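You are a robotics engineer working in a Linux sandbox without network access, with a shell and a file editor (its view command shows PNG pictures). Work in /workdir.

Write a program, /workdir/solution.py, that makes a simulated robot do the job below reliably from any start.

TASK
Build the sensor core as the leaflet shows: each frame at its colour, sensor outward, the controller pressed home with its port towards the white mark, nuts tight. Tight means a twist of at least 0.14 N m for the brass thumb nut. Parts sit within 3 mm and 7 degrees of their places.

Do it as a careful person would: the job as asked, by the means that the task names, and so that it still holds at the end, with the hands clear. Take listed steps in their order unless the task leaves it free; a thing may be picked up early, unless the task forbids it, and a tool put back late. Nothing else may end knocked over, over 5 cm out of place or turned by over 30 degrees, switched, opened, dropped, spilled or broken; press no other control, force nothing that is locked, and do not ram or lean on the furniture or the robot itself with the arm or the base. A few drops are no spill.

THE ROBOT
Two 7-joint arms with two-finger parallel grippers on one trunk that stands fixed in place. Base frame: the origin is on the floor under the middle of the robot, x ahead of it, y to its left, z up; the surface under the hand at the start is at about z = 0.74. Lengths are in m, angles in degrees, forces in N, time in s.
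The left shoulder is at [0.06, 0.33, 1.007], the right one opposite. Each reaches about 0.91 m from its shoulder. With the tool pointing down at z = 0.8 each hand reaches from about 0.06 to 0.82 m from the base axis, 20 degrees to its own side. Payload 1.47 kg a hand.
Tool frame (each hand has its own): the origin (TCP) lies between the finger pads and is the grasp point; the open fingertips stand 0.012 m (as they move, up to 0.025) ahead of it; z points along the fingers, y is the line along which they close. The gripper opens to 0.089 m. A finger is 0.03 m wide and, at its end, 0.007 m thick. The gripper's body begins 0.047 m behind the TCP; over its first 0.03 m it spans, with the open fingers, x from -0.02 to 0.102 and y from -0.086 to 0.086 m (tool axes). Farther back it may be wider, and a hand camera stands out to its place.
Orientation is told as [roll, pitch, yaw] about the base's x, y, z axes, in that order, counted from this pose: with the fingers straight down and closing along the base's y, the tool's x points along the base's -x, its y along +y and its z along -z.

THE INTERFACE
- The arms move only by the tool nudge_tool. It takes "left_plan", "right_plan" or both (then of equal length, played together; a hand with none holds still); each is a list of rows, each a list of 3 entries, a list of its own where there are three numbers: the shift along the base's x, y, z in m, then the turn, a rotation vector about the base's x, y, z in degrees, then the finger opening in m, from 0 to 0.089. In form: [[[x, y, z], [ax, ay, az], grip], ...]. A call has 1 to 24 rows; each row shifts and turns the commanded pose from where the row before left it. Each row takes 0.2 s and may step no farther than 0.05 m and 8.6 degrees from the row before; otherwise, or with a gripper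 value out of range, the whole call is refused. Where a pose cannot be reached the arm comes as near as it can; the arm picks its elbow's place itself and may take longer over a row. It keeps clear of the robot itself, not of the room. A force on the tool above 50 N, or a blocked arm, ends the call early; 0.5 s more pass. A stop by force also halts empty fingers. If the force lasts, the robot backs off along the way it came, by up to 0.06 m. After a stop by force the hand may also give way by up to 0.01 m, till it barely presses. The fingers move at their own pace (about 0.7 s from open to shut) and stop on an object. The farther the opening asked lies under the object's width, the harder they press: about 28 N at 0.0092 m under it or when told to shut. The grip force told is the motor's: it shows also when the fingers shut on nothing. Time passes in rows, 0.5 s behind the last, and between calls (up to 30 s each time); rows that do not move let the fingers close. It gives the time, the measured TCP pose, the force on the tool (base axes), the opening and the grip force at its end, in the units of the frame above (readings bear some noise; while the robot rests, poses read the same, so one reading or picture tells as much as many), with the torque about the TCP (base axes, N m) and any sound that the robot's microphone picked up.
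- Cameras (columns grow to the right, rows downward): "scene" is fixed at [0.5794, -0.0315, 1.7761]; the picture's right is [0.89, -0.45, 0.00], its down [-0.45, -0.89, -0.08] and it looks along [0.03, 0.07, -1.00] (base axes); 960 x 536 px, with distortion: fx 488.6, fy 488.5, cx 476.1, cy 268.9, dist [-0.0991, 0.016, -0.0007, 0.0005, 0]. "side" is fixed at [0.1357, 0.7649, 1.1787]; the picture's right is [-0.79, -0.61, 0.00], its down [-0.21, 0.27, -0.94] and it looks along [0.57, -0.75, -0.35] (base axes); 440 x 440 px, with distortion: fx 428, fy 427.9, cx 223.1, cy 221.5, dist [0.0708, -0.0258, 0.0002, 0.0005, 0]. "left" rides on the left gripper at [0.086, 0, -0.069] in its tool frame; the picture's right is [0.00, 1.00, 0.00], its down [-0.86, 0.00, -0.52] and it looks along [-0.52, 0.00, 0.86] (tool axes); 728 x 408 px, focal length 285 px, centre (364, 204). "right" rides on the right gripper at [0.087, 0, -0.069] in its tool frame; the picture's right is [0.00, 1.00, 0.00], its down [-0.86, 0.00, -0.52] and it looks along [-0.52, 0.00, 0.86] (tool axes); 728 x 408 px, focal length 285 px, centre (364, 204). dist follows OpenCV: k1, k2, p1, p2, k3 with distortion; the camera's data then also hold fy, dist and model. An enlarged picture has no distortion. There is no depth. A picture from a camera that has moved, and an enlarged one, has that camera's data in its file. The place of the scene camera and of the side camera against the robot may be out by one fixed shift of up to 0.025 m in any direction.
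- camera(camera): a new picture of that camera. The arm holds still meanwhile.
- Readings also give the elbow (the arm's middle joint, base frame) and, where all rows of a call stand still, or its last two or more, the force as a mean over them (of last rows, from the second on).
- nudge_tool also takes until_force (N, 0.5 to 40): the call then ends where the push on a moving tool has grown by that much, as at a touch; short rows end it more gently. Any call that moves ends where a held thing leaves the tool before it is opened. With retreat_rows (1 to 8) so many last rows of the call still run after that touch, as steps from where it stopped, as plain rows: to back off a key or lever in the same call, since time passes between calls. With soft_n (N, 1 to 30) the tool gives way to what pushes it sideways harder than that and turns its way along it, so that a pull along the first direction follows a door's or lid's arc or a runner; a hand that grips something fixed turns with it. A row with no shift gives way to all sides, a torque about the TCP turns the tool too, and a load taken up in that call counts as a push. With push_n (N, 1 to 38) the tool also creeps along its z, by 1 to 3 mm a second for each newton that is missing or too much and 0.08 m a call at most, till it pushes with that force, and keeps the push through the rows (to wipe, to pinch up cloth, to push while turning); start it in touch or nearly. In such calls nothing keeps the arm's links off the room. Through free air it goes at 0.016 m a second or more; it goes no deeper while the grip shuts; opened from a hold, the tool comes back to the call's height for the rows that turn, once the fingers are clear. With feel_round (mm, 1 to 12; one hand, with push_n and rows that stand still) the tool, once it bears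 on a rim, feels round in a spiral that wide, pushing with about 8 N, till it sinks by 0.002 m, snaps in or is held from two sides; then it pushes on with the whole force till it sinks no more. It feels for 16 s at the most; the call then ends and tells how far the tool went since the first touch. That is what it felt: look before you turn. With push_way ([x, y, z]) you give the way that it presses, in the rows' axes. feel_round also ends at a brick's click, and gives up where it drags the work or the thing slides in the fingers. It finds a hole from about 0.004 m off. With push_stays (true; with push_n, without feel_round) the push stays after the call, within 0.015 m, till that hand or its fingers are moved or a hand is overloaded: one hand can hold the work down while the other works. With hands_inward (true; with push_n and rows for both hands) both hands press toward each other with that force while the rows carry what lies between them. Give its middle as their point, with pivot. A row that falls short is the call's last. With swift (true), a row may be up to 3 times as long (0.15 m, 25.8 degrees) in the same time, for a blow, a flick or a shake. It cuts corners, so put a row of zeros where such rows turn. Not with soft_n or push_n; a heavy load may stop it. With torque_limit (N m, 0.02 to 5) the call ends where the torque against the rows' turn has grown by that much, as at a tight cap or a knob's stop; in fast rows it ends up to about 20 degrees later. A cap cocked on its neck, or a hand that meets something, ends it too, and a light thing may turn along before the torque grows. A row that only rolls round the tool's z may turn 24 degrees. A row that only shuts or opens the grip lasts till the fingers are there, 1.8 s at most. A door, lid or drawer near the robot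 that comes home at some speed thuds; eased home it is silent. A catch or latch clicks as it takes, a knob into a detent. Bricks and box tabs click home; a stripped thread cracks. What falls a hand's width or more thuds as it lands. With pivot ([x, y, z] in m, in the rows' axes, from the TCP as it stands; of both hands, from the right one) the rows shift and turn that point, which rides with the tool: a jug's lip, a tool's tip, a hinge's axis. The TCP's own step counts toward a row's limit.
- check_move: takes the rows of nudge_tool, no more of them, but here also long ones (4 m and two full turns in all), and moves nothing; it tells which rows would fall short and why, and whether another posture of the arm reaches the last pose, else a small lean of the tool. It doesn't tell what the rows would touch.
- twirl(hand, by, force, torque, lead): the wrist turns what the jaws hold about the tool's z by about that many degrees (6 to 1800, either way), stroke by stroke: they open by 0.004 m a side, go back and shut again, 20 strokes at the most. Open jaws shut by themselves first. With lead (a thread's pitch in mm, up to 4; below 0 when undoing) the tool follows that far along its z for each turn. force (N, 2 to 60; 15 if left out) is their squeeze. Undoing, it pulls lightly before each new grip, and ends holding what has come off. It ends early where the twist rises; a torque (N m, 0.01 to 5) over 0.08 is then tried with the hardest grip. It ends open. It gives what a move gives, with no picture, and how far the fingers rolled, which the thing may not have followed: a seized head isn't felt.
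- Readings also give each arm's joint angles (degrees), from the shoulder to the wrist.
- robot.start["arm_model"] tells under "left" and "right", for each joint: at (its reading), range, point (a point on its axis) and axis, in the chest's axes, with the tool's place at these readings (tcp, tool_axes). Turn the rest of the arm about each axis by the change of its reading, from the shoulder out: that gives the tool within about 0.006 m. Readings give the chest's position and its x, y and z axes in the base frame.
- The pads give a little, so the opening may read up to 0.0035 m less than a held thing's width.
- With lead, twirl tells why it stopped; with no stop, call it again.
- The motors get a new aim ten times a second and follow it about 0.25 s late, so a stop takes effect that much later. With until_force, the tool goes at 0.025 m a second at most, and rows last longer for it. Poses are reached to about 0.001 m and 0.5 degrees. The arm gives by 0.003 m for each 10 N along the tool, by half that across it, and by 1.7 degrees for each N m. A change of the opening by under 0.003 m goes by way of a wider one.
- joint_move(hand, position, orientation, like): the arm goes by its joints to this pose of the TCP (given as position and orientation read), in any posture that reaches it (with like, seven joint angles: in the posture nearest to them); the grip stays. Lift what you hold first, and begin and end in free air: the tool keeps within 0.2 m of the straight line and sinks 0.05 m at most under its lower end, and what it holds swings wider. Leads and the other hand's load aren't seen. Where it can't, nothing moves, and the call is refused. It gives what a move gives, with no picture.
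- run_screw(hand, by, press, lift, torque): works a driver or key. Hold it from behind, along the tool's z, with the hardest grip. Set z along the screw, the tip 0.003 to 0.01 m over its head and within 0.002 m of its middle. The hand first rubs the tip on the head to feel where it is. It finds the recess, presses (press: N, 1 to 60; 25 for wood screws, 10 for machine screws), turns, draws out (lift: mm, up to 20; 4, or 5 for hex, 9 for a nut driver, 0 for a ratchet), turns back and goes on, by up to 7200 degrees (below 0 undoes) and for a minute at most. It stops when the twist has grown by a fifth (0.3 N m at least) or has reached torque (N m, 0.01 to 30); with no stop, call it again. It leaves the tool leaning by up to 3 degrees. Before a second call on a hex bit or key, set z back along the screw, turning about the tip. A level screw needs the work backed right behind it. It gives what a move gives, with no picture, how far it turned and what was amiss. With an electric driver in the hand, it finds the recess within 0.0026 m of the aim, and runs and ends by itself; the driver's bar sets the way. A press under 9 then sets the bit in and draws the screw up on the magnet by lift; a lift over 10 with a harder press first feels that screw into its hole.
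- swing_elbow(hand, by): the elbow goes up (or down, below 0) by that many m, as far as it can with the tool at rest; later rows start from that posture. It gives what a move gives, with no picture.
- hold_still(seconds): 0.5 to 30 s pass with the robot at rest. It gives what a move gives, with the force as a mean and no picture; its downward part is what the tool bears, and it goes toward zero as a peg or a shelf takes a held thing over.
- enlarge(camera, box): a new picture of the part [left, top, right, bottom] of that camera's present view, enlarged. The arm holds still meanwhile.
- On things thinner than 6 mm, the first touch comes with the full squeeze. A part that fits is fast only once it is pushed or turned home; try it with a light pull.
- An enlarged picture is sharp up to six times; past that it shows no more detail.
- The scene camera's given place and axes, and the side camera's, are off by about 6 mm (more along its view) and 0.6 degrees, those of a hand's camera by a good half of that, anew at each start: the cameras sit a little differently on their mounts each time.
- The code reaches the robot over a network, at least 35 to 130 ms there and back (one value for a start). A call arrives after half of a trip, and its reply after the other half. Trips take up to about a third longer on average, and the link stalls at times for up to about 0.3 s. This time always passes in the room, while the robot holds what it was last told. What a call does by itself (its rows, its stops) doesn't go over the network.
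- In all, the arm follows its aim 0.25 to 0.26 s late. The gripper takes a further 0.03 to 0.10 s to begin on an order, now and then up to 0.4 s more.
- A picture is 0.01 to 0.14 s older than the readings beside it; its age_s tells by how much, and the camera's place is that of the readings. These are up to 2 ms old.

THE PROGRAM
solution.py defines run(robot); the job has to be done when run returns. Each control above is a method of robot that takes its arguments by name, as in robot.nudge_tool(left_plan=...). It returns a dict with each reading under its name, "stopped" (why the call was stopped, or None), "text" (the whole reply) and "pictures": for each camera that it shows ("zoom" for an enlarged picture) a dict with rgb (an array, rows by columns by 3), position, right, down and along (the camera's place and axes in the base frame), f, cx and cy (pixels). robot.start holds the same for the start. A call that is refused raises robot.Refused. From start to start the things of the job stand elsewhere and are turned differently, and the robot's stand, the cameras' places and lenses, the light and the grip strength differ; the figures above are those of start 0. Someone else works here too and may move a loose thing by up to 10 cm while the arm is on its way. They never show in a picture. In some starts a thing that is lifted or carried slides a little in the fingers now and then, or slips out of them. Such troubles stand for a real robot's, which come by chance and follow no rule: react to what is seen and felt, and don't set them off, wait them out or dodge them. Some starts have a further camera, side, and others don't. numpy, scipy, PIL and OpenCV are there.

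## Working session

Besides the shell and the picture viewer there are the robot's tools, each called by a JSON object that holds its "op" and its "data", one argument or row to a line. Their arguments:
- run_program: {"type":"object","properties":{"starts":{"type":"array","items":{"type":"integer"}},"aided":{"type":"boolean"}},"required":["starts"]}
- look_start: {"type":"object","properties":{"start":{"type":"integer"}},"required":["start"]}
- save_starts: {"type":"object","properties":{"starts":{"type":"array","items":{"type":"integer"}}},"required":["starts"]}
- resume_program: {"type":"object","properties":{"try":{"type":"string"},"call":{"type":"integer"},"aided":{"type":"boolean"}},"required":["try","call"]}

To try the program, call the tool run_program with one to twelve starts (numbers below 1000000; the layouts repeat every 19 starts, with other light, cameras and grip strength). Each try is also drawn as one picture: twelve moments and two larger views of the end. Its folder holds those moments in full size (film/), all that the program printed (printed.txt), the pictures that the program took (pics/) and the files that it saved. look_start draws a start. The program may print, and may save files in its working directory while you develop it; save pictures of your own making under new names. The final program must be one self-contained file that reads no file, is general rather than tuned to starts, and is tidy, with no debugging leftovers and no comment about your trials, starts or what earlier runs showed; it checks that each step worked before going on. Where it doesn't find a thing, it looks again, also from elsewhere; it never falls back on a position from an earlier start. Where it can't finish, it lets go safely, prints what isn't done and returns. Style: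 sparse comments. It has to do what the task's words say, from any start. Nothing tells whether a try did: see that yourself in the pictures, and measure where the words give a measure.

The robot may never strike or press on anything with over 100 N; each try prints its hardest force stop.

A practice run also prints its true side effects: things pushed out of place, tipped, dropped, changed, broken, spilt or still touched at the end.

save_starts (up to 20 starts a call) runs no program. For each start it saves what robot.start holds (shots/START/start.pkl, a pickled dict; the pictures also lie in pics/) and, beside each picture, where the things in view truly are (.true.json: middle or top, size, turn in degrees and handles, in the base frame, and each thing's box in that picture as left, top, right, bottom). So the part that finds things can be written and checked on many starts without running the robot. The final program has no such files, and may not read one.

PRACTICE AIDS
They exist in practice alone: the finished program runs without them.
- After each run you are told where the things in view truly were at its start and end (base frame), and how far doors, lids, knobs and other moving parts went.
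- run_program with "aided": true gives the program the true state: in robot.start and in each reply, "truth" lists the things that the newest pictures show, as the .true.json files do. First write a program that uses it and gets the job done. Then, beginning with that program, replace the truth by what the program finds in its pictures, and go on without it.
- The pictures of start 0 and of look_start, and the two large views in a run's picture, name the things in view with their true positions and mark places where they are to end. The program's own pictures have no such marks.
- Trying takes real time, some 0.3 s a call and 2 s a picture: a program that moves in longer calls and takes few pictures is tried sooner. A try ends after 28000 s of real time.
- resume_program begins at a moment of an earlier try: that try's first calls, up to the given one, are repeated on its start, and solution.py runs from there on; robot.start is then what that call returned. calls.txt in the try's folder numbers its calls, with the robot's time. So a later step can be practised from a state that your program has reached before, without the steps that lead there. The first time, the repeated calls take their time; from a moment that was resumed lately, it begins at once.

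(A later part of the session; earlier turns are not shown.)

View /workdir/v/a.png

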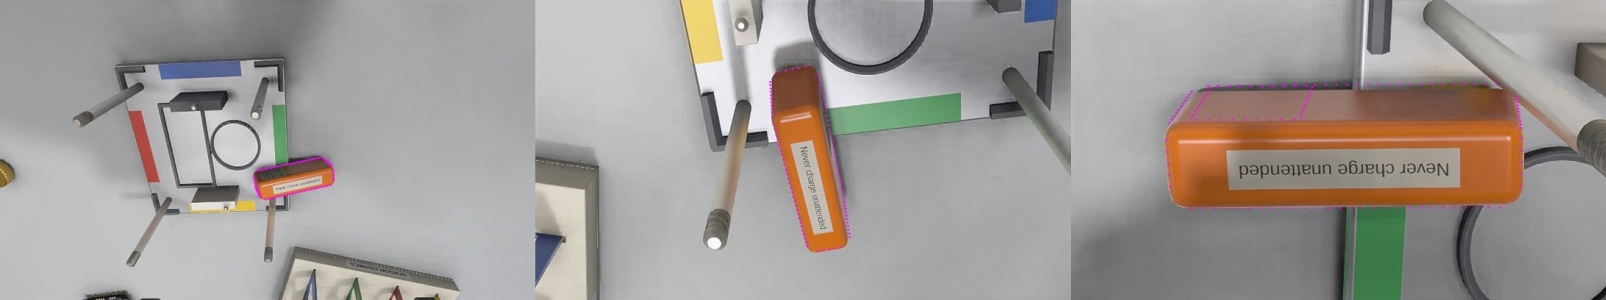

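```bash
cd /workdir && ls && wc -l src/* && cat mk && cat src/h_build.py
```

```text
__pycache__
cal0.py
calL3.pkl
calR3.pkl
calx.pkl
dbg.py
dev.py
e1.py
e19.py
e20.py
e21.py
e22.py
e23.py
e24.py
e25.py
e26.py
e27.py
ed.py
fake.py
lib0.py
lint.py
mc.py
meas.py
mk
mkx
mont.py
mounts3.pkl
ortho.py
p.txt
parts3.pkl
pics
pz.py
pz2.py
r3.pkl
runs
s1.py
s2.py
s3.py
s4.py
sbase.py
sc.py
shots
slips.py
solution.py
src
src_018
src_019
src_021
src_021pre
src_023
src_v1
st.py
start0
t1.py
t10.py
t11.py
t12.py
t13.py
t14.py
t15.py
t16.py
t17.py
t18.py
t19.py
t2.py
t20.py
t21.py
t22.py
t23.py
t24.py
t25.py
t26.py
t27.py
t28.py
t29.py
t3.py
t30.py
t31.py
t32.py
t33.py
t34.py
t35.py
t36.py
t37.py
t38.py
t39.py
t4.py
t40.py
t41.py
t42.py
t43.py
t5.py
t6.py
t7.py
t8.py
t9.py
truth.py
v
worlds.pkl
worlds.py
x1.py
x2.py
x3.py
x4.py
x5.py
   253 src/a_geom.py
   221 src/b_models.py
   295 src/c_vision.py
   257 src/d_arm.py
   248 src/e_kinds.py
   396 src/f_bench.py
   319 src/g_hands.py
   380 src/h_build.py
  2369 total
#!/bin/bash
# ./mk: development build; ./mk final: the clean program
cd /workdir
if [ "$1" = final ]; then cat src/[a-y]_*.py | grep -v '#dbg' > solution.py
else cat src/[a-y]_*.py dbg.py $1 > solution.py; fi
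python3 -m py_compile solution.py && python3 lint.py

# ---------------------------------------------------------------- building

TIGHT, TIGHT_ENOUGH = 0.2, 0.16


class Builder(Handler):
    def watch(self, arm, thing, zoom):
        """A view of the core from the side, by the hand that is not at work."""
        eye, point, options = self.other(arm), thing.middle, []
        for azimuth, slant in product(range(50, 171, 15), (50, 62)):
            T = stance(point, eye.side * azimuth, 0.38, slant, 27)
            if eye.reaches(T) and (self.above_all(eye, T) == T).all() and (angles := eye.posture(T)) is not None:
                flat = abs(towards(eye.side * azimuth) @ arm.T[:3, 1])
                askew = 4 * max(0, 0.6 - flat) if thing.kind in FRAMES.values() else abs(flat - 0.75)
                cramped = 50 * max(0, 0.02 - eye.elbow_room(angles)) + max(0, abs(angles[0]) - 30) / 30
                options.append((abs(azimuth - 100) / 90 + abs(slant - 62) / 100 + askew + cramped, T))
        if not options:
            return []
        T = min(options, key=FIRST)[1]
        if norm(eye.T[:3, 3] - T[:3, 3]) > 0.06:
            if eye.grip < OPEN:
                eye.fingers(OPEN)
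            try:
                self.travel(eye, T)
            except Trouble:
                return []
        return [eye.view(zoom, arm.hand)]

    def views(self, arm, thing):
        zoom = np.vstack([around(thing.corners, 0.01), self.core.corners])
        return [arm.view(zoom), *self.watch(arm, thing, zoom)]

    def measure_core(self, views):
        kind = self.assembly()
        hiders = self.near(self.core.middle, 0.15, *(thing for thing in self.things if thing.seated))
        score, T = fit(kind.shape, self.core.T, views, LEVEL, hiders=hiders, reaches=(2.5, 1.6, 1.0, 0.6, 0.4))
        if score < 0.45:
            T = refined(kind, self.core.T, views, 0.012, range(-8, 9, 2), hiders).T
            score = agreement(kind.shape, T, views, hiders)
        note("core", round(score, 2), T, (T - self.core.T)[:3, 3] * 1e3)  #dbg
        self.core.measured = score > 0.35
        if not self.core.measured:
            snap("core", views, [Thing(kind, T)])  #dbg
            raise Trouble("the base is no longer where it was")
        self.move_core(T)

    def inspect(self, arm):
        """Measures the held thing and the core from both hands."""
        thing, shape = arm.load, arm.load.kind.shape
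        self.check_hold(arm)
        views = self.views(arm, thing)
        self.check_hold(arm)
        self.measure_core(views)
        hiders, axes = self.near(thing.middle, 0.15, thing), arm.T[:3, :3]
        pivot = apply(thing.T, np.array(arm.pinch.centre) * MM)
        fine = min(4, np.degrees(0.002 / shape.radius))
        score, T = 0, thing.T
        for turns, span in ((6, 0.012), (18, 0.02)):
            poses = [turned(thing.T, axes[:, 1] * fine * k, pivot) for k in range(-turns, turns + 1)]
            found = sweep(shape, poses, views, grid(span, 0.001, axes[:, 0], axes[:, 2]), 0.001, hiders, 2)
            score, T = max((fit(shape, P, views, (3, 0.4, 3, 1, 4, 1), axes, pivot, hiders)
                            for P in (T, *(P for _, P in found))), key=FIRST)
            if score > 0.45:
                break
        note("in hand", round(score, 2), apply(inv(arm.T), apply(T, np.array(arm.pinch.centre) * MM)) * 1e3 - apply(inv(arm.T), pivot) * 1e3, rotvec(T[:3, :3] @ thing.T[:3, :3].T) @ axes)  #dbg
        snap("held", views, [Thing(thing.kind, T), self.core])  #dbg
        if score < 0.35:
            raise Trouble(f"the {thing.kind.name} cannot be made out in the fingers")
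        if thing.kind in FRAMES.values():
            T = faced(thing.kind, T, views, hiders, 0.15)
        if thing.kind is NUT and between(T[:3, 2], -axes[:, 2]) < 6:
            T = turned(T, np.degrees(np.cross(axes[:, 2], T[:3, 2])), apply(T, shape.middle))
        thing.T, arm.held = T, inv(arm.T) @ T
        for other in self.things:
            if thing.kind is CONTROLLER and other.kind is DECK:
                other.T = judged(DECK, other.T, views, [thing.body, self.core.body]).T

    def home(self, step, seat=None):
        """Where a part belongs; the controller goes by the deck, which has some play."""
        core = self.core.T
        if step.kind is CONTROLLER:
            core = next(thing.T for thing in self.things if thing.kind is DECK) @ inv(STEPS[2].seat)
        return core @ (step.seat if seat is None else seat)

    def sits(self, thing, step, high=1.8):
        """Whether the thing is in its place, or at most so many millimetres over it."""
        home = self.home(step)
        shift, turn = thing.middle - apply(home, thing.kind.shape.middle), (inv(home) @ thing.T)[:3, :3]
        note("  off", shift * 1e3, between(turn[:, 2], EZ), wrap(heading(turn[:, 0]), thing.kind.period))  #dbg
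        return (norm(shift[:2]) < 0.002 and -0.0025 < shift[2] < high * MM
                and between(turn[:, 2], EZ) < 6 and abs(wrap(heading(turn[:, 0]), thing.kind.period)) < 6)

    def bring(self, arm, step):
        """Carries the held part over its seat and returns the seat; None if it cannot go there as it is held."""
        for _ in range(3):
            target, held = self.target(hold_of(arm), arm.load, step), arm.held
            if target is None:
                return None
            self.travel(arm, lifted(self.core.T @ target[1] @ inv(held), step.entry * MM + 0.016))
            self.inspect(arm)
            corners = arm.load.kind.shape.corners
            if np.abs(apply(held, corners) - apply(arm.held, corners)).max() < 0.003:
                return target[1]
        raise Trouble(f"the {arm.load.kind.name} keeps shifting in the fingers")

    def feel_in(self, arm, goal, foot, entry, deep):
        """Lowers a part till it is `deep` in its fit, sliding about where it bears on the rim; the goal as felt."""
        tare, misses = arm.force, 0
        for _ in range(45):
            shift, turn = arm.miss(goal, foot)
            push = arm.force - tare
            note("  feel", round((entry + shift[2]) * 1e3, 1), shift[:2] * -1e3, turn, push)  #dbg
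            if entry + shift[2] > deep:
                return goal
            if push[2] > 2.5:
                misses, goal = misses + 1, shifted(goal, 0.07 * MM * push * (1, 1, 0))
            aside = 0.35 * MM * np.sqrt(max(0, misses - 3)) * towards(137.5 * misses)
            sink = -1.2 * MM if push[2] < 2.5 else 0 if push[2] < 6 else MM
            arm.steer((0.8 * (shift + aside) + 0.1 * MM * push) * (1, 1, 0) + EZ * sink, turn, foot)
            self.check_hold(arm)
        raise Trouble(f"the {arm.load.kind.name} does not go in")

    def slide_home(self, arm, goal, foot, tare):
        """Follows the fit down, giving way sideways, till the part bears on its seat."""
        stride = 0.009
        for _ in range(25):
            shift, turn = arm.miss(goal, foot)
            push = arm.force - tare
            note("  slide", round(shift[2] * 1e3, 1), shift[:2] * -1e3, turn, push)  #dbg
            if push[2] > (5 if shift[2] > -0.002 else 12) or shift[2] > 0.01:
                return
            down = np.clip(-shift[2] - 0.002, 0.0015, stride)
            stopped = arm.steer((0.5 * shift + 0.12 * MM * push) * (1, 1, 0) - EZ * down, turn, foot,
                                int(down / 0.004) + 1, until_force=8)
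            stride = 0.004 if stopped else min(2 * stride, 0.024)
            self.check_hold(arm)

    def peck(self, arm, goal, foot, entry, tare):
        """Sets the pins squarely on their sockets."""
        for _ in range(30):
            shift, turn = arm.miss(goal, foot)
            push = arm.force - tare
            note("  peck", round((entry + shift[2]) * 1e3, 1), shift[:2] * -1e3, turn, push)  #dbg
            if norm(shift[:2]) < 0.5 * MM and (push[2] > 2.5 or entry + shift[2] > 0.002):
                return
            arm.steer(0.7 * shift * (1, 1, 0) + EZ * (1.5 * MM if push[2] > 2 else -MM), turn, foot)

    def plug(self, arm, goal, foot, entry, tare):
        """Pushes the controller in till it snaps; begins anew a little to the side if the pins skid."""
        arm.heard = ""
        for count in range(6):
            spot = shifted(goal, 0.5 * MM * np.sqrt(count) * towards(137.5 * count))
            self.peck(arm, spot, foot, entry, tare)
            for _ in range(25):
                shift, turn = arm.miss(spot, foot)
                push = arm.force - tare
                note("  plug", round((entry + shift[2]) * 1e3, 1), shift[:2] * -1e3, turn, push, arm.read("torque"))  #dbg
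                if entry + shift[2] < 0.002 and (norm(shift[:2]) > 1.2 * MM or push[2] > 15):
                    break
                if push[2] > (14 if "snap" in arm.heard else 19) or shift[2] > 0.001:
                    return
                arm.steer(0.1 * MM * push * (1, 1, 0) - EZ * 0.002, turn, foot)
            arm.steer(EZ * 0.006, STILL, foot, 2)
            self.check_hold(arm)
        raise Trouble("the controller does not go in")

    def press(self, arm, home):
        """Presses the controller home with shut fingers."""
        tips = EZ * fingertip(0)
        goals = [tool(apply(home, np.array([-3, 0, 12.7]) * MM) + tips, heading(home[:3, 0]) + a) for a in (0, 180)]
        goal = min(goals, key=lambda T: abs(arm.wrist(T) - arm.wrist(arm.T)) + 500 * (not arm.reaches(T)))
        arm.heard = ""
        arm.fingers(0)
        self.travel(arm, lifted(goal, 0.012))
        arm.settle(lifted(goal, 0.007), tips, 0.001)
        tare = arm.force
        for _ in range(14):
            shift, turn = arm.miss(goal, tips)
            push = arm.force - tare
            note("  press", shift * -1e3, push)  #dbg
            if push[2] > (12 if "snap" in arm.heard else 22):
                break
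            arm.steer(0.1 * MM * push * (1, 1, 0) - EZ * 0.003, turn, tips, 2)
        arm.steer(EZ * 0.03, STILL, tips, 4)
        self.rise(arm)
        arm.fingers(0.05)

    def start_nut(self, arm, goal, foot, entry, tare):
        """Lowers the nut over the rod's tip till it bears on the thread."""
        for _ in range(12):
            shift, turn = arm.miss(goal, foot)
            push = arm.force - tare
            note("  nut", round((entry + shift[2]) * 1e3, 1), shift[:2] * -1e3, turn, push)  #dbg
            if entry + shift[2] > 0.007:
                break
            if push[2] > 4:
                return
            arm.steer((0.5 * shift + 0.1 * MM * push) * (1, 1, 0) - EZ * 0.001, turn, foot)
            self.check_hold(arm)
        raise Trouble("the nut missed its rod")

    def tighten(self, arm, step, runs):
        """Turns the nut in the fingers down its rod till it is tight; a run is so many degrees with such a squeeze."""
        nut, arm.load, twist = arm.load, None, 0
        nut.T = self.home(step)
        place = (nut.T @ inv(arm.held))[:3, 3] + EZ * 0.001
        for by, squeeze in runs:
            why = arm.call("twirl", hand=arm.name, by=by, force=squeeze, lead=1, torque=TIGHT)["stopped"] or ""
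            note("twirl", arm.T, arm.wrist(arm.T), arm.readings.get("fingers rolled"), why)  #dbg
            slip = re.search(r"about (\d+\.\d+) N m", why)
            twist = TIGHT if "torque asked for" in why else max(twist, float(slip[1]) if slip else 0)
            arm.aim = arm.T
            arm.fingers(0.034)
            if twist > TIGHT - 0.015 or why and not slip:
                break
            arm.settle(tool(place, split(arm.T)[1]))
        self.withdraw(arm, 0.034)
        if twist < TIGHT_ENOUGH:
            self.core.measured = False
            raise Trouble("the nut is not tight")

    def insert(self, arm, step, seat):
        thing, entry = arm.load, step.entry * MM
        goal = self.home(step, seat) @ inv(arm.held)
        foot = apply(arm.held, (0, -0.03, 0) if thing.kind in FRAMES.values() else STILL)
        arm.steer(*arm.miss(lifted(goal, entry + 0.003), foot), foot, 4, until_force=6)
        arm.settle(lifted(goal, entry + 0.002), foot)
        self.check_hold(arm)
        tare = arm.force
        if thing.kind is CONTROLLER:
            self.plug(arm, goal, foot, entry, tare)
        elif thing.kind is NUT:
            self.start_nut(arm, self.feel_in(arm, goal, foot, entry, 0.002), foot, entry, tare)
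            return self.tighten(arm, step, [(1800, 15)] + [(900, 60)] * 3)
        else:
            self.slide_home(arm, self.feel_in(arm, goal, foot, entry, min(0.003, entry - 0.0022)), foot, tare)
        self.release(arm)

    def confirm(self, arm, thing, step, high=1.8):
        """Makes sure that the thing is in its place, looking from other sides before it says no."""
        shape = thing.kind.shape
        for wrists in (None, ((60, 45), (170, 140, 300))):
            views = self.views(arm, thing) if wrists is None else [
                self.look(arm, thing.middle, side, 0.26, 35, around(self.core.corners, 0.015)) for side in wrists]
            self.measure_core(views)
            hiders = self.near(thing.middle, 0.15, thing)
            home = min((self.home(step, seat) for seat in step.seats()), key=lambda T: norm((T - thing.T)[:3, :3]))
            (_, raised), = sweep(shape, [home], views, np.outer(np.arange(30) * MM, EZ), MM, hiders, 1)
            score, T = max((fit(shape, P, views, (1.5, 1.5, 2, 2, 2, 2), hiders=hiders) for P in (home, raised, thing.T)),
                           key=FIRST)
            note("confirm", round(score, 2), T)  #dbg
            snap("confirm", views, [Thing(thing.kind, T), self.core])  #dbg
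            if score > 0.3:
                thing.T = T
                if self.sits(thing, step, high):
                    return
        raise Trouble(f"the {thing.kind.name} is not in its place")

    def begun(self, thing, step):
        """Whether a part that no hand holds is on its way into its place already."""
        if thing.kind is not NUT:
            return self.sits(thing, step, step.entry if thing.kind is CONTROLLER else 1.8)
        off = apply(inv(self.home(step)), thing.T[:3, 3])
        return norm(off[:2]) < 0.006 and -0.003 < off[2] < step.entry * MM and thing.T[2, 2] > 0.95

    def fetch(self, step):
        """Finds the part and lifts it, unless it is begun already; the hand for it, and the part."""
        thing = self.find(step.kind)
        begun = self.begun(thing, step)
        if begun and thing.kind is not NUT:
            return self.nearest(thing.middle), thing
        if begun:
            thing.T = lifted(self.home(step), thing.T[2, 3] - self.home(step)[2, 3])
        grasp = self.choose(thing, step, detours=not begun)
        self.pick(thing, grasp)
        if begun:
            self.tighten(grasp.arm, step, [(900, 60)] * 4)
        else:
            self.lift(grasp.arm)
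        return grasp.arm, thing

    def attempt(self, step):
        """One go at a part, from wherever it now is; tells whether it is in."""
        arm = next((arm for arm in self.arms if arm.load), None)
        if not self.core.measured:
            eye = self.other(arm) if arm else self.nearest(self.core.middle)
            self.find_core(eye)
            self.park(eye)
        arm, thing = (arm, arm.load) if arm else self.fetch(step)
        arm.heard = ""
        if arm.load:
            seat = self.bring(arm, step)
            if seat is None:
                self.regrip(arm, step)
                return False
            self.insert(arm, step, seat)
        if thing.kind is CONTROLLER:
            self.confirm(arm, thing, step, step.entry + 1)
            if "snap" not in arm.heard or not self.sits(thing, step, 0.8):
                self.press(arm, self.home(step))
        self.confirm(arm, thing, step)
        thing.seated = True
        return True

    def free(self, arm, lay_down):
        """Gets a hand clear of the work; it lets go of what does not come free."""
        arm.aim = arm.T
        if arm.load:
            try:
                self.check_hold(arm)
                self.lift(arm)
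                self.rise(arm)
                return lay_down(arm.load) and self.set_down(arm)
            except Trouble as trouble:
                print(f"Also, {trouble}.")
            if arm.load and arm.load.corners[:, 2].min() > self.ceiling() - 0.01:
                return
        if not arm.parked:
            arm.load = None
            self.withdraw(arm, max(arm.grip, arm.gap + RELEASE * (not arm.grip)))
            self.park(arm)

    def recover(self, lay_down):
        for arm in sorted(self.arms, key=lambda arm: arm.load is not None):
            try:
                self.free(arm, lay_down)
            except Trouble as trouble:
                print(f"Also, {trouble}.")

    def persist(self, action, *arguments, tries=4):
        """Repeats an action till it goes through; a part is gripped anew after every second failure."""
        self.tried = []
        for count in range(tries):
            try:
                if action(*arguments) is not False:
                    return
            except Trouble as trouble:
                print(f"Trying again: {trouble}.")
                note("TROUBLE", trouble)  #dbg
                self.recover(lambda thing: thing is self.core
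                             or count % 2 and (count > 5 or thing.kind not in FRAMES.values()))
        raise Lost("trying again did not help")

    def prepare(self):
        self.persist(self.survey)
        seen, arm = self.core.T, self.nearest(self.core.middle)
        self.persist(self.calibrate, arm)
        self.align_scene(seen)
        self.persist(self.sort_frames)
        self.persist(self.place_core, arm)
        self.persist(self.calibrate, self.other(arm))

    def build(self, step):
        self.persist(self.remember)
        self.persist(self.attempt, step, tries=12)

    def finish(self):
        """Lays down whatever is still held and takes both hands away."""
        for _ in range(2):
            self.recover(lambda thing: True)


def run(robot):
    builder, left = Builder(robot), list(STEPS)
    begin(builder)  #dbg
    try:
        builder.prepare()
        left = only(builder, left)  #dbg
        while left:
            note("==== step", left[0].kind.name)  #dbg
            builder.build(left[0])
            left.pop(0)
    except (Lost, robot.Refused) as why:
        print(f"Stopped: {why}.")
    try:
        builder.finish()
    except robot.Refused as why:
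        print(f"The hands are not parked: {why}.")
    print("Not done: " + ", ".join(step.kind.name for step in left) if left else "The sensor core is built.")
```

```bash
cd /workdir && cat src/g_hands.py
```

```text
# ---------------------------------------------------------------- handling things

RELEASE = 8 * MM
LEANS = (0, *(sign * lean for lean in (5, 10, 15, 21, 28, 36, 45, 60) for sign in (1, -1)))
STILL = np.zeros(3)


@dataclass(eq=False)
class Grasp:
    """`held` is the thing's pose in the tool frame."""
    arm: Arm
    pinch: Pinch
    held: np.ndarray
    cost: float = 0


def hold_of(arm):
    return Grasp(arm, arm.pinch, arm.held)


def hand_points(T, opening):
    points = apply(T, hand_shape(round(min(opening, OPEN) / MM)).skin)
    return points[points[:, 2] < TABLE + 0.16]


def lowest(T, pinch):
    """The height over the table of the hand's lowest corner."""
    return apply(T, hand_shape(round(pinch.width)).corners)[:, 2].min() - TABLE


def strain(arm, T):
    return 40 * max(0, arm.stretch(T) - 0.4)


class Handler(Bench):
    """Picks things up and puts them down."""

    def __init__(self, robot):
        super().__init__(robot)
        self.tried = []

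    def grasps(self, thing):
        """The ways in which a hand can reach round the thing as it lies, the plainest first."""
        up, height, ways = thing.T[2, :3], self.ceiling(thing) - thing.corners[:, 2].min(), []
        for pinch in thing.kind.pinches:
            slope = abs(up @ pinch.across)
            shares = (1, 0.55, 0, -0.35) if thing.kind is POSTS else (1, 0.55, 0)
            places = list(product(shares, (0, 5, -5, 10, -10))) if pinch.depth else [(1, 0)]
            if slope < pinch.slope and (pinch.depth or abs(up[2]) > 0.45):
                ways += [(abs(lean) + 40 * (1 - share) + 2 * abs(aside) + pinch.cost + 60 * max(0, slope - 0.15),
                          pinch, flip * np.array(pinch.across), lean, share, aside)
                         for flip, lean, (share, aside) in product((1, -1), LEANS, places)]
        for cost, pinch, y, lean, share, aside in sorted(ways, key=FIRST):
            z = rot(y * lean) @ unit(y * (y @ up) - up)
            held = pinch.held(y, z, share, aside)
            T = thing.T @ inv(held)
            if lowest(T, pinch) > 0.0015 if pinch.depth else 0.6 < abs(z[2]) < 0.95:
                yield from (Grasp(arm, pinch, held, cost) for arm in self.arms if arm.works(T, height))

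    def room(self, thing, grasp):
        """The open hand's distance from the other things, or -1 if it would be on the thing itself."""
        points = hand_points(thing.T @ inv(grasp.held), grasp.pinch.opening)
        if thing.kind.shape.gap(apply(inv(thing.T), points)) < 0.001:
            return -1
        return self.clearance(points, thing)

    def target(self, grasp, thing, step):
        """The cost of the best of the part's like seats for a hand that holds it so, and that seat; or None."""
        arm, pinch, held, shape = grasp.arm, grasp.pinch, grasp.held, thing.kind.shape
        home = self.core.T @ step.seat
        lean = lean_of(home @ inv(held))
        if lean > step.lean + 1 or not pinch.depth or lowest(home @ inv(held), pinch) < 0.0125:
            return None
        if thing.kind is NUT and norm(apply(held, shape.middle)[:2]) > 0.003:
            return None
        height = max(step.entry * MM + 0.016, self.ceiling(thing) - apply(home, shape.corners)[:, 2].min())
        poses = [(seat, self.core.T @ seat @ inv(held)) for seat in step.seats()]
        options = [(2 * lean + abs(arm.wrist(T) - 170) / 30 + strain(arm, T), seat, T)
                   for seat, T in poses if arm.works(T, height)]
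        for cost, seat, T in sorted(options, key=FIRST):
            if self.clearance(hand_points(T, pinch.width * MM + RELEASE), thing) > 0.001 and arm.suits(T):
                return cost, seat
        return None

    def passing(self, grasp, thing, step):
        """How a frame held by its side goes over to the other hand: the cost, its pose and the new grasp; or None."""
        giver, taker, options = grasp.arm, self.other(grasp.arm), []
        for flip in () if grasp.pinch.depth else (1, -1):
            taken = Grasp(taker, TOP_BAR, TOP_BAR.held(flip * EZ, -EY))
            onward, a, b = self.target(taken, thing, step), grasp.held[2, :3], taken.held[2, :3]
            if onward is None or not 70 < between(a, b) < 125:
                continue
            along, up = unit(a - b), -unit(a + b)
            for x, y, turn in product((0.45, 0.55), (0, 0.1, -0.1), range(-60, 61, 20)):
                T = pose(rz(turn - 90 * giver.side) @ [along, np.cross(up, along), up], (x, y, TABLE + 0.21))
                hands = [(way.arm, T @ inv(way.held)) for way in (grasp, taken)]
                ours, theirs = (apply(P, [-0.1 * EZ, LENS]) for _, P in hands)
                apart = np.linalg.norm(ours[:, None] - theirs, axis=-1).min()
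                if apart > 0.16 and all(arm.reaches(P) and arm.reaches(backed(P, 0.1)) for arm, P in hands):
                    cost = sum(abs(arm.wrist(P) - 180) / 30 + strain(arm, P) for arm, P in hands)
                    options.append((onward[0] + cost + abs(turn) / 5 + 300 * max(0, 0.22 - apart), T, taken, hands))
        return next((option[:3] for option in sorted(options, key=FIRST)
                     if all(arm.suits(P) and arm.suits(backed(P, 0.1)) for arm, P in option[3])), None)

    def laying(self, grasp, thing, step=None):
        """The best way to lay down a thing held so: the cost, and the tool's pose over the origin."""
        kind, held, options = thing.kind, grasp.held, []
        upright = np.degrees(np.arctan2(*(held[:3, :3] @ kind.rests[0][2, :3])[[0, 2]] * (1, -1)))
        for lean in (*np.outer([*range(-45, 71, 5), np.clip(upright, -45, 70)], EY), EX * 60, EX * -60):
            T = pose(rot(lean) @ DOWN)
            part = T @ held
            low = apply(part, kind.shape.corners)[:, 2].min()
            fall = max(0, low + 0.0015 - TABLE - lowest(T, grasp.pinch))
            off, rest = min(((kind.tipped(part, rest), rest) for rest in kind.stable), key=FIRST)
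            cost = norm(lean) / 2 + abs(lean[0]) + 2 * off + 8000 * fall + 3 * kind.tipped(rest, kind.rests[0])
            options.append((cost + 1000 * (fall > 0.004 or off > kind.tipping(rest) - 2),
                            shifted(T, (*-apply(part, kind.shape.middle)[:2], TABLE + fall - low))))
        return min(options, key=FIRST)

    def choose(self, thing, step, detours=True):
        """A grasp that takes the thing to its seat, or else to the other hand or to where it can be gripped anew."""
        kind, best = thing.kind, (np.inf, None, thing.T)
        poses = [thing.T, kind.spun(thing.T, kind.swap)] if kind.swap else [thing.T]
        ways = [(0, self.target), (60, self.passing), (100, self.laying)]
        for (detour, way), T in product(ways if detours else ways[:1], poses):
            thing.T = T
            for grasp in takewhile(lambda grasp: grasp.cost + detour < best[0], self.grasps(thing)):
                onward = way(grasp, thing, step)
                if onward is None:
                    continue
                hand = T @ inv(grasp.held)
                cost = grasp.cost + detour + onward[0] + strain(grasp.arm, hand)
                cost += 25 * sum(np.abs(grasp.held - held).max() < 0.1 for held in self.tried)
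                if cost < best[0] and (room := self.room(thing, grasp)) > 0.0015 and grasp.arm.suits(hand):
                    best = min(best, (cost + 4000 * max(0, 0.008 - room), grasp, T), key=FIRST)
        _, grasp, thing.T = best
        if grasp is None:
            raise Trouble(f"the {kind.name} cannot be gripped where it lies")
        note("grasp", grasp.arm.name, round(best[0]), grasp.cost, grasp.pinch, thing.T @ inv(grasp.held))  #dbg
        return grasp

    def approach(self, thing, grasp):
        self.rise(grasp.arm)
        grasp.arm.fingers(grasp.pinch.opening)
        self.travel(grasp.arm, self.above_all(grasp.arm, backed(thing.T @ inv(grasp.held), 0.05)))

    def pick(self, thing, grasp):
        self.park(self.other(grasp.arm))
        self.approach(thing, grasp)
        view = grasp.arm.view(around(thing.corners, 0.008))
        score, T = fit(thing.kind.shape, thing.T, [view], (1, 1, 0.01, 0.01, 0.01, 0.5),
                       hiders=self.near(thing.middle, 0.1, thing))
        note("before pick", score, (T - thing.T)[:3, 3] * 1e3)  #dbg
        snap("pick", [view], [Thing(thing.kind, T)])  #dbg
        if score < (0.18 if grasp.pinch is TOP_BAR else 0.3):
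            raise Trouble(f"the {thing.kind.name} is no longer where it was")
        thing.T = T
        self.grip(thing, grasp)

    def grip(self, thing, grasp):
        """Brings the open fingers round the thing and closes them."""
        arm, pinch = grasp.arm, grasp.pinch
        self.tried.append(grasp.held)
        goal, tips = thing.T @ inv(grasp.held), EZ * fingertip(pinch.width * MM)
        out = way_out(goal)
        over = min(0.03, (thing.corners @ out).max() + 0.006 - (apply(goal, arm.hand[0].corners) @ out).min())
        stopped = arm.move(backed(goal, over), step=0.01, until_force=8)
        if not stopped:
            arm.settle(backed(goal, over), tips, 0.001)
            stopped = arm.steer(*arm.miss(backed(goal, 0.001), tips), tips, int(over / 0.003) + 1, until_force=6)
        if stopped and arm.miss(goal, tips)[0] @ out < -0.002:
            raise Trouble(f"the fingers met something beside the {thing.kind.name}")
        arm.settle(goal, tips)
        for _ in range(0 if pinch.depth else 6):
            if arm.force @ out < 2.5:
                arm.steer(-MM * out, STILL, tips)
        note("at grasp", *arm.miss(goal, tips), arm.force)  #dbg
        arm.fingers(0)
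        note("gripped", arm.gap * 1e3, arm.force)  #dbg
        if not -0.0045 < arm.gap - pinch.width * MM < 0.003 or arm.gap < 0.0006:
            raise Trouble(f"the fingers did not close on the {thing.kind.name}")
        held = inv(arm.T) @ thing.T
        across, centre = held[:3, :3] @ pinch.across, apply(held, np.array(pinch.centre) * MM)
        held = turned(held, np.degrees(np.cross(across, EY * np.sign(across[1]))), centre)
        arm.load, arm.pinch, arm.held = thing, pinch, shifted(held, -EY * centre[1])

    def lift(self, arm, height=0.025):
        """Lifts the held thing; a nut that its thread has caught must not take the core along."""
        for _ in range(6 if arm.load.kind is NUT and self.on_core(arm.load) else 0):
            arm.move(lifted(arm.aim, 0.002))
            if arm.force[2] < -3:
                raise Trouble("the nut is caught on its rod")
        stopped = arm.move(lifted(arm.aim, height), step=0.005, until_force=25)
        note("lifted", arm.gap * 1e3, arm.force)  #dbg
        self.check_hold(arm)
        if stopped:
            raise Trouble(f"the {arm.load.kind.name} does not come free")

    def release(self, arm):
        arm.load.T = arm.T @ arm.held
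        arm.load = None
        self.withdraw(arm, arm.pinch.width * MM + RELEASE)

    def withdraw(self, arm, opening):
        arm.fingers(opening)
        arm.move(backed(arm.aim, 0.03), step=0.008)
        self.rise(arm)

    def lower(self, arm, goal):
        """Brings a held thing from just over the table down on to it and lets go."""
        self.check_hold(arm)
        arm.settle(lifted(goal, 0.015), within=0.0015)
        if not arm.steer(-EZ * 0.018, STILL, STILL, 12, until_force=4):
            arm.steer(-EZ * 0.004, STILL, STILL, 3, until_force=4)
        note("laid", *arm.miss(goal, np.zeros(3)), arm.force)  #dbg
        self.release(arm)

    def set_down(self, arm):
        """Lays the held thing on a free spot that both hands reach."""
        self.park(self.other(arm))
        thing, options = arm.load, []
        _, laying = self.laying(hold_of(arm), thing)
        for x, y in product(np.arange(0.36, 0.68, 0.02), np.arange(-0.36, 0.37, 0.02)):
            spot = np.array([x, y, TABLE + 0.005])
            room = self.clearance(spot + grid(thing.kind.shape.radius + 0.02, 0.008), thing)
            if room > 0.004:
                far = max(norm(other.shoulder - spot) for other in self.arms)
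                options.append((0.5 * norm(spot - thing.middle) + 3 * max(0, far - 0.66) - 6 * room, x, y))
        for _, x, y in sorted(options)[:80]:
            azimuth = heading((x, y, 0) - arm.shoulder)
            for wrist in (90, 60, 120, 270, 240, 300, 180, 35):
                T = pose(rz(azimuth + arm.side * wrist), (x, y, 0)) @ laying
                if arm.works(T, 0.14) and self.clearance(hand_points(T, arm.pinch.opening), thing) > 0.012 and arm.suits(T):
                    self.travel(arm, lifted(T, 0.015))
                    return self.lower(arm, T)
        raise Trouble(f"there is no room to lay the {thing.kind.name} down")

    def pass_over(self, giver, T, grasp):
        """Holds the thing out in that pose for the other hand to take."""
        thing, taker = giver.load, grasp.arm
        self.park(taker)
        self.travel(giver, T @ inv(giver.held))
        self.check_hold(giver)
        self.travel(taker, backed(thing.T @ inv(grasp.held), 0.1))
        views = [arm.view(around(thing.corners, 0.02), self.other(arm).hand) for arm in (giver, taker)]
        self.check_hold(giver)
        seen = judged(thing.kind, thing.T, views[:1], (), LOOSE, WIDE)
        seen = judged(thing.kind, hunted(seen, views[:1], ()).T, views, (), FREE, (1, 0.6))
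        note("to pass", seen, seen.edges, "was", thing)  #dbg
        snap("pass", views, [seen])  #dbg
        if seen.edges < 0.5:
            raise Trouble(f"the {thing.kind.name} cannot be made out in the fingers")
        thing.T, giver.held = seen.T, inv(giver.T) @ seen.T
        taker.fingers(grasp.pinch.opening)
        self.grip(thing, grasp)
        giver.load = None
        giver.fingers(giver.pinch.opening)
        giver.move(backed(giver.aim, 0.1), step=0.015)
        self.park(giver)

    def regrip(self, arm, step):
        passing = self.passing(hold_of(arm), arm.load, step)
        return self.pass_over(arm, *passing[1:]) if passing else self.set_down(arm)

    def core_site(self):
        """Where the base should stand for the hands to build on it; None if it does well where it is."""
        core = self.core
        posts = np.array([post.middle for post in self.loose(POSTS)])
        frames = [(step.seat, list(takewhile(lambda grasp: grasp.cost < 16, self.grasps(frame))))
                  for step in STEPS if step.kind in FRAMES.values() for frame in self.loose(step.kind)]

        def distant(T):
            rods = apply(T, np.c_[RODS, [0] * 4] * MM)
            able = [a for a in self.arms if np.linalg.norm((rods - a.shoulder)[:, :2], axis=1).max() < 0.675]
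            served = any(np.linalg.norm((posts - a.shoulder)[:, :2], axis=1).max() < 0.69 for a in able)
            return 0.12 * (2 - len(able)) + (not served)

        def awkward(T):
            return sum(not any(g.arm.works(T @ at(yaw=turn) @ seat @ inv(g.held), 0.11) for g in grasps)
                       for seat, grasps in frames for turn in (-12, 0, 12)) / 3

        best, options = (distant(core.T) + awkward(core.T), None), []
        for x, y, turn in product(np.arange(0.38, 0.62, 0.01), np.arange(-0.2, 0.21, 0.01), range(-45, 46, 15)):
            T = pose(rz(turn) @ core.T[:3, :3], (x, y, TABLE))
            options.append((distant(T) + 0.3 * norm(T[:3, 3] - core.T[:3, 3]) + abs(turn) / 4000 + 0.02, T))
        for cost, T in sorted(options, key=FIRST):
            if cost >= best[0]:
                break
            room = self.clearance(apply(T, FOOT), core)
            cost += 3 * (0.03 - room)
            if room > 0.008 and cost < best[0]:
                best = min(best, (cost + awkward(T), T), key=FIRST)
        note("core to", best)  #dbg
        return best[1]

    def place_core(self, arm):
        """Brings the base to where the hands can build on it, close over the table if the way is free."""
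        core = self.core
        if not core.measured:
            self.find_core(arm)
        site = self.core_site()
        if site is None:
            return
        grasps = (grasp for hand in (arm, self.other(arm)) for grasp in self.grasps(core) if grasp.arm is hand
                  and hand.works(site @ inv(grasp.held), 0.13) and self.room(core, grasp) > 0.002)
        grasp = next(grasps, None)
        if grasp is None:
            raise Trouble("the base cannot be gripped where it stands")
        arm, core.measured = grasp.arm, False
        self.pick(core, grasp)
        self.lift(arm, 0.015)
        goal = site @ inv(arm.held)
        way = [np.vstack([hand_points(T, arm.gap), apply(lifted(T, -0.015) @ arm.held, FOOT)])
               for T in arm.line(arm.aim, lifted(goal, 0.015), 0.01)]
        if min(self.clearance(points, core) for points in way) < 0.004 or arm.move(lifted(goal, 0.015), step=0.015):
            self.check_hold(arm)
            self.travel(arm, lifted(goal, 0.015))
        self.lower(arm, goal)
```

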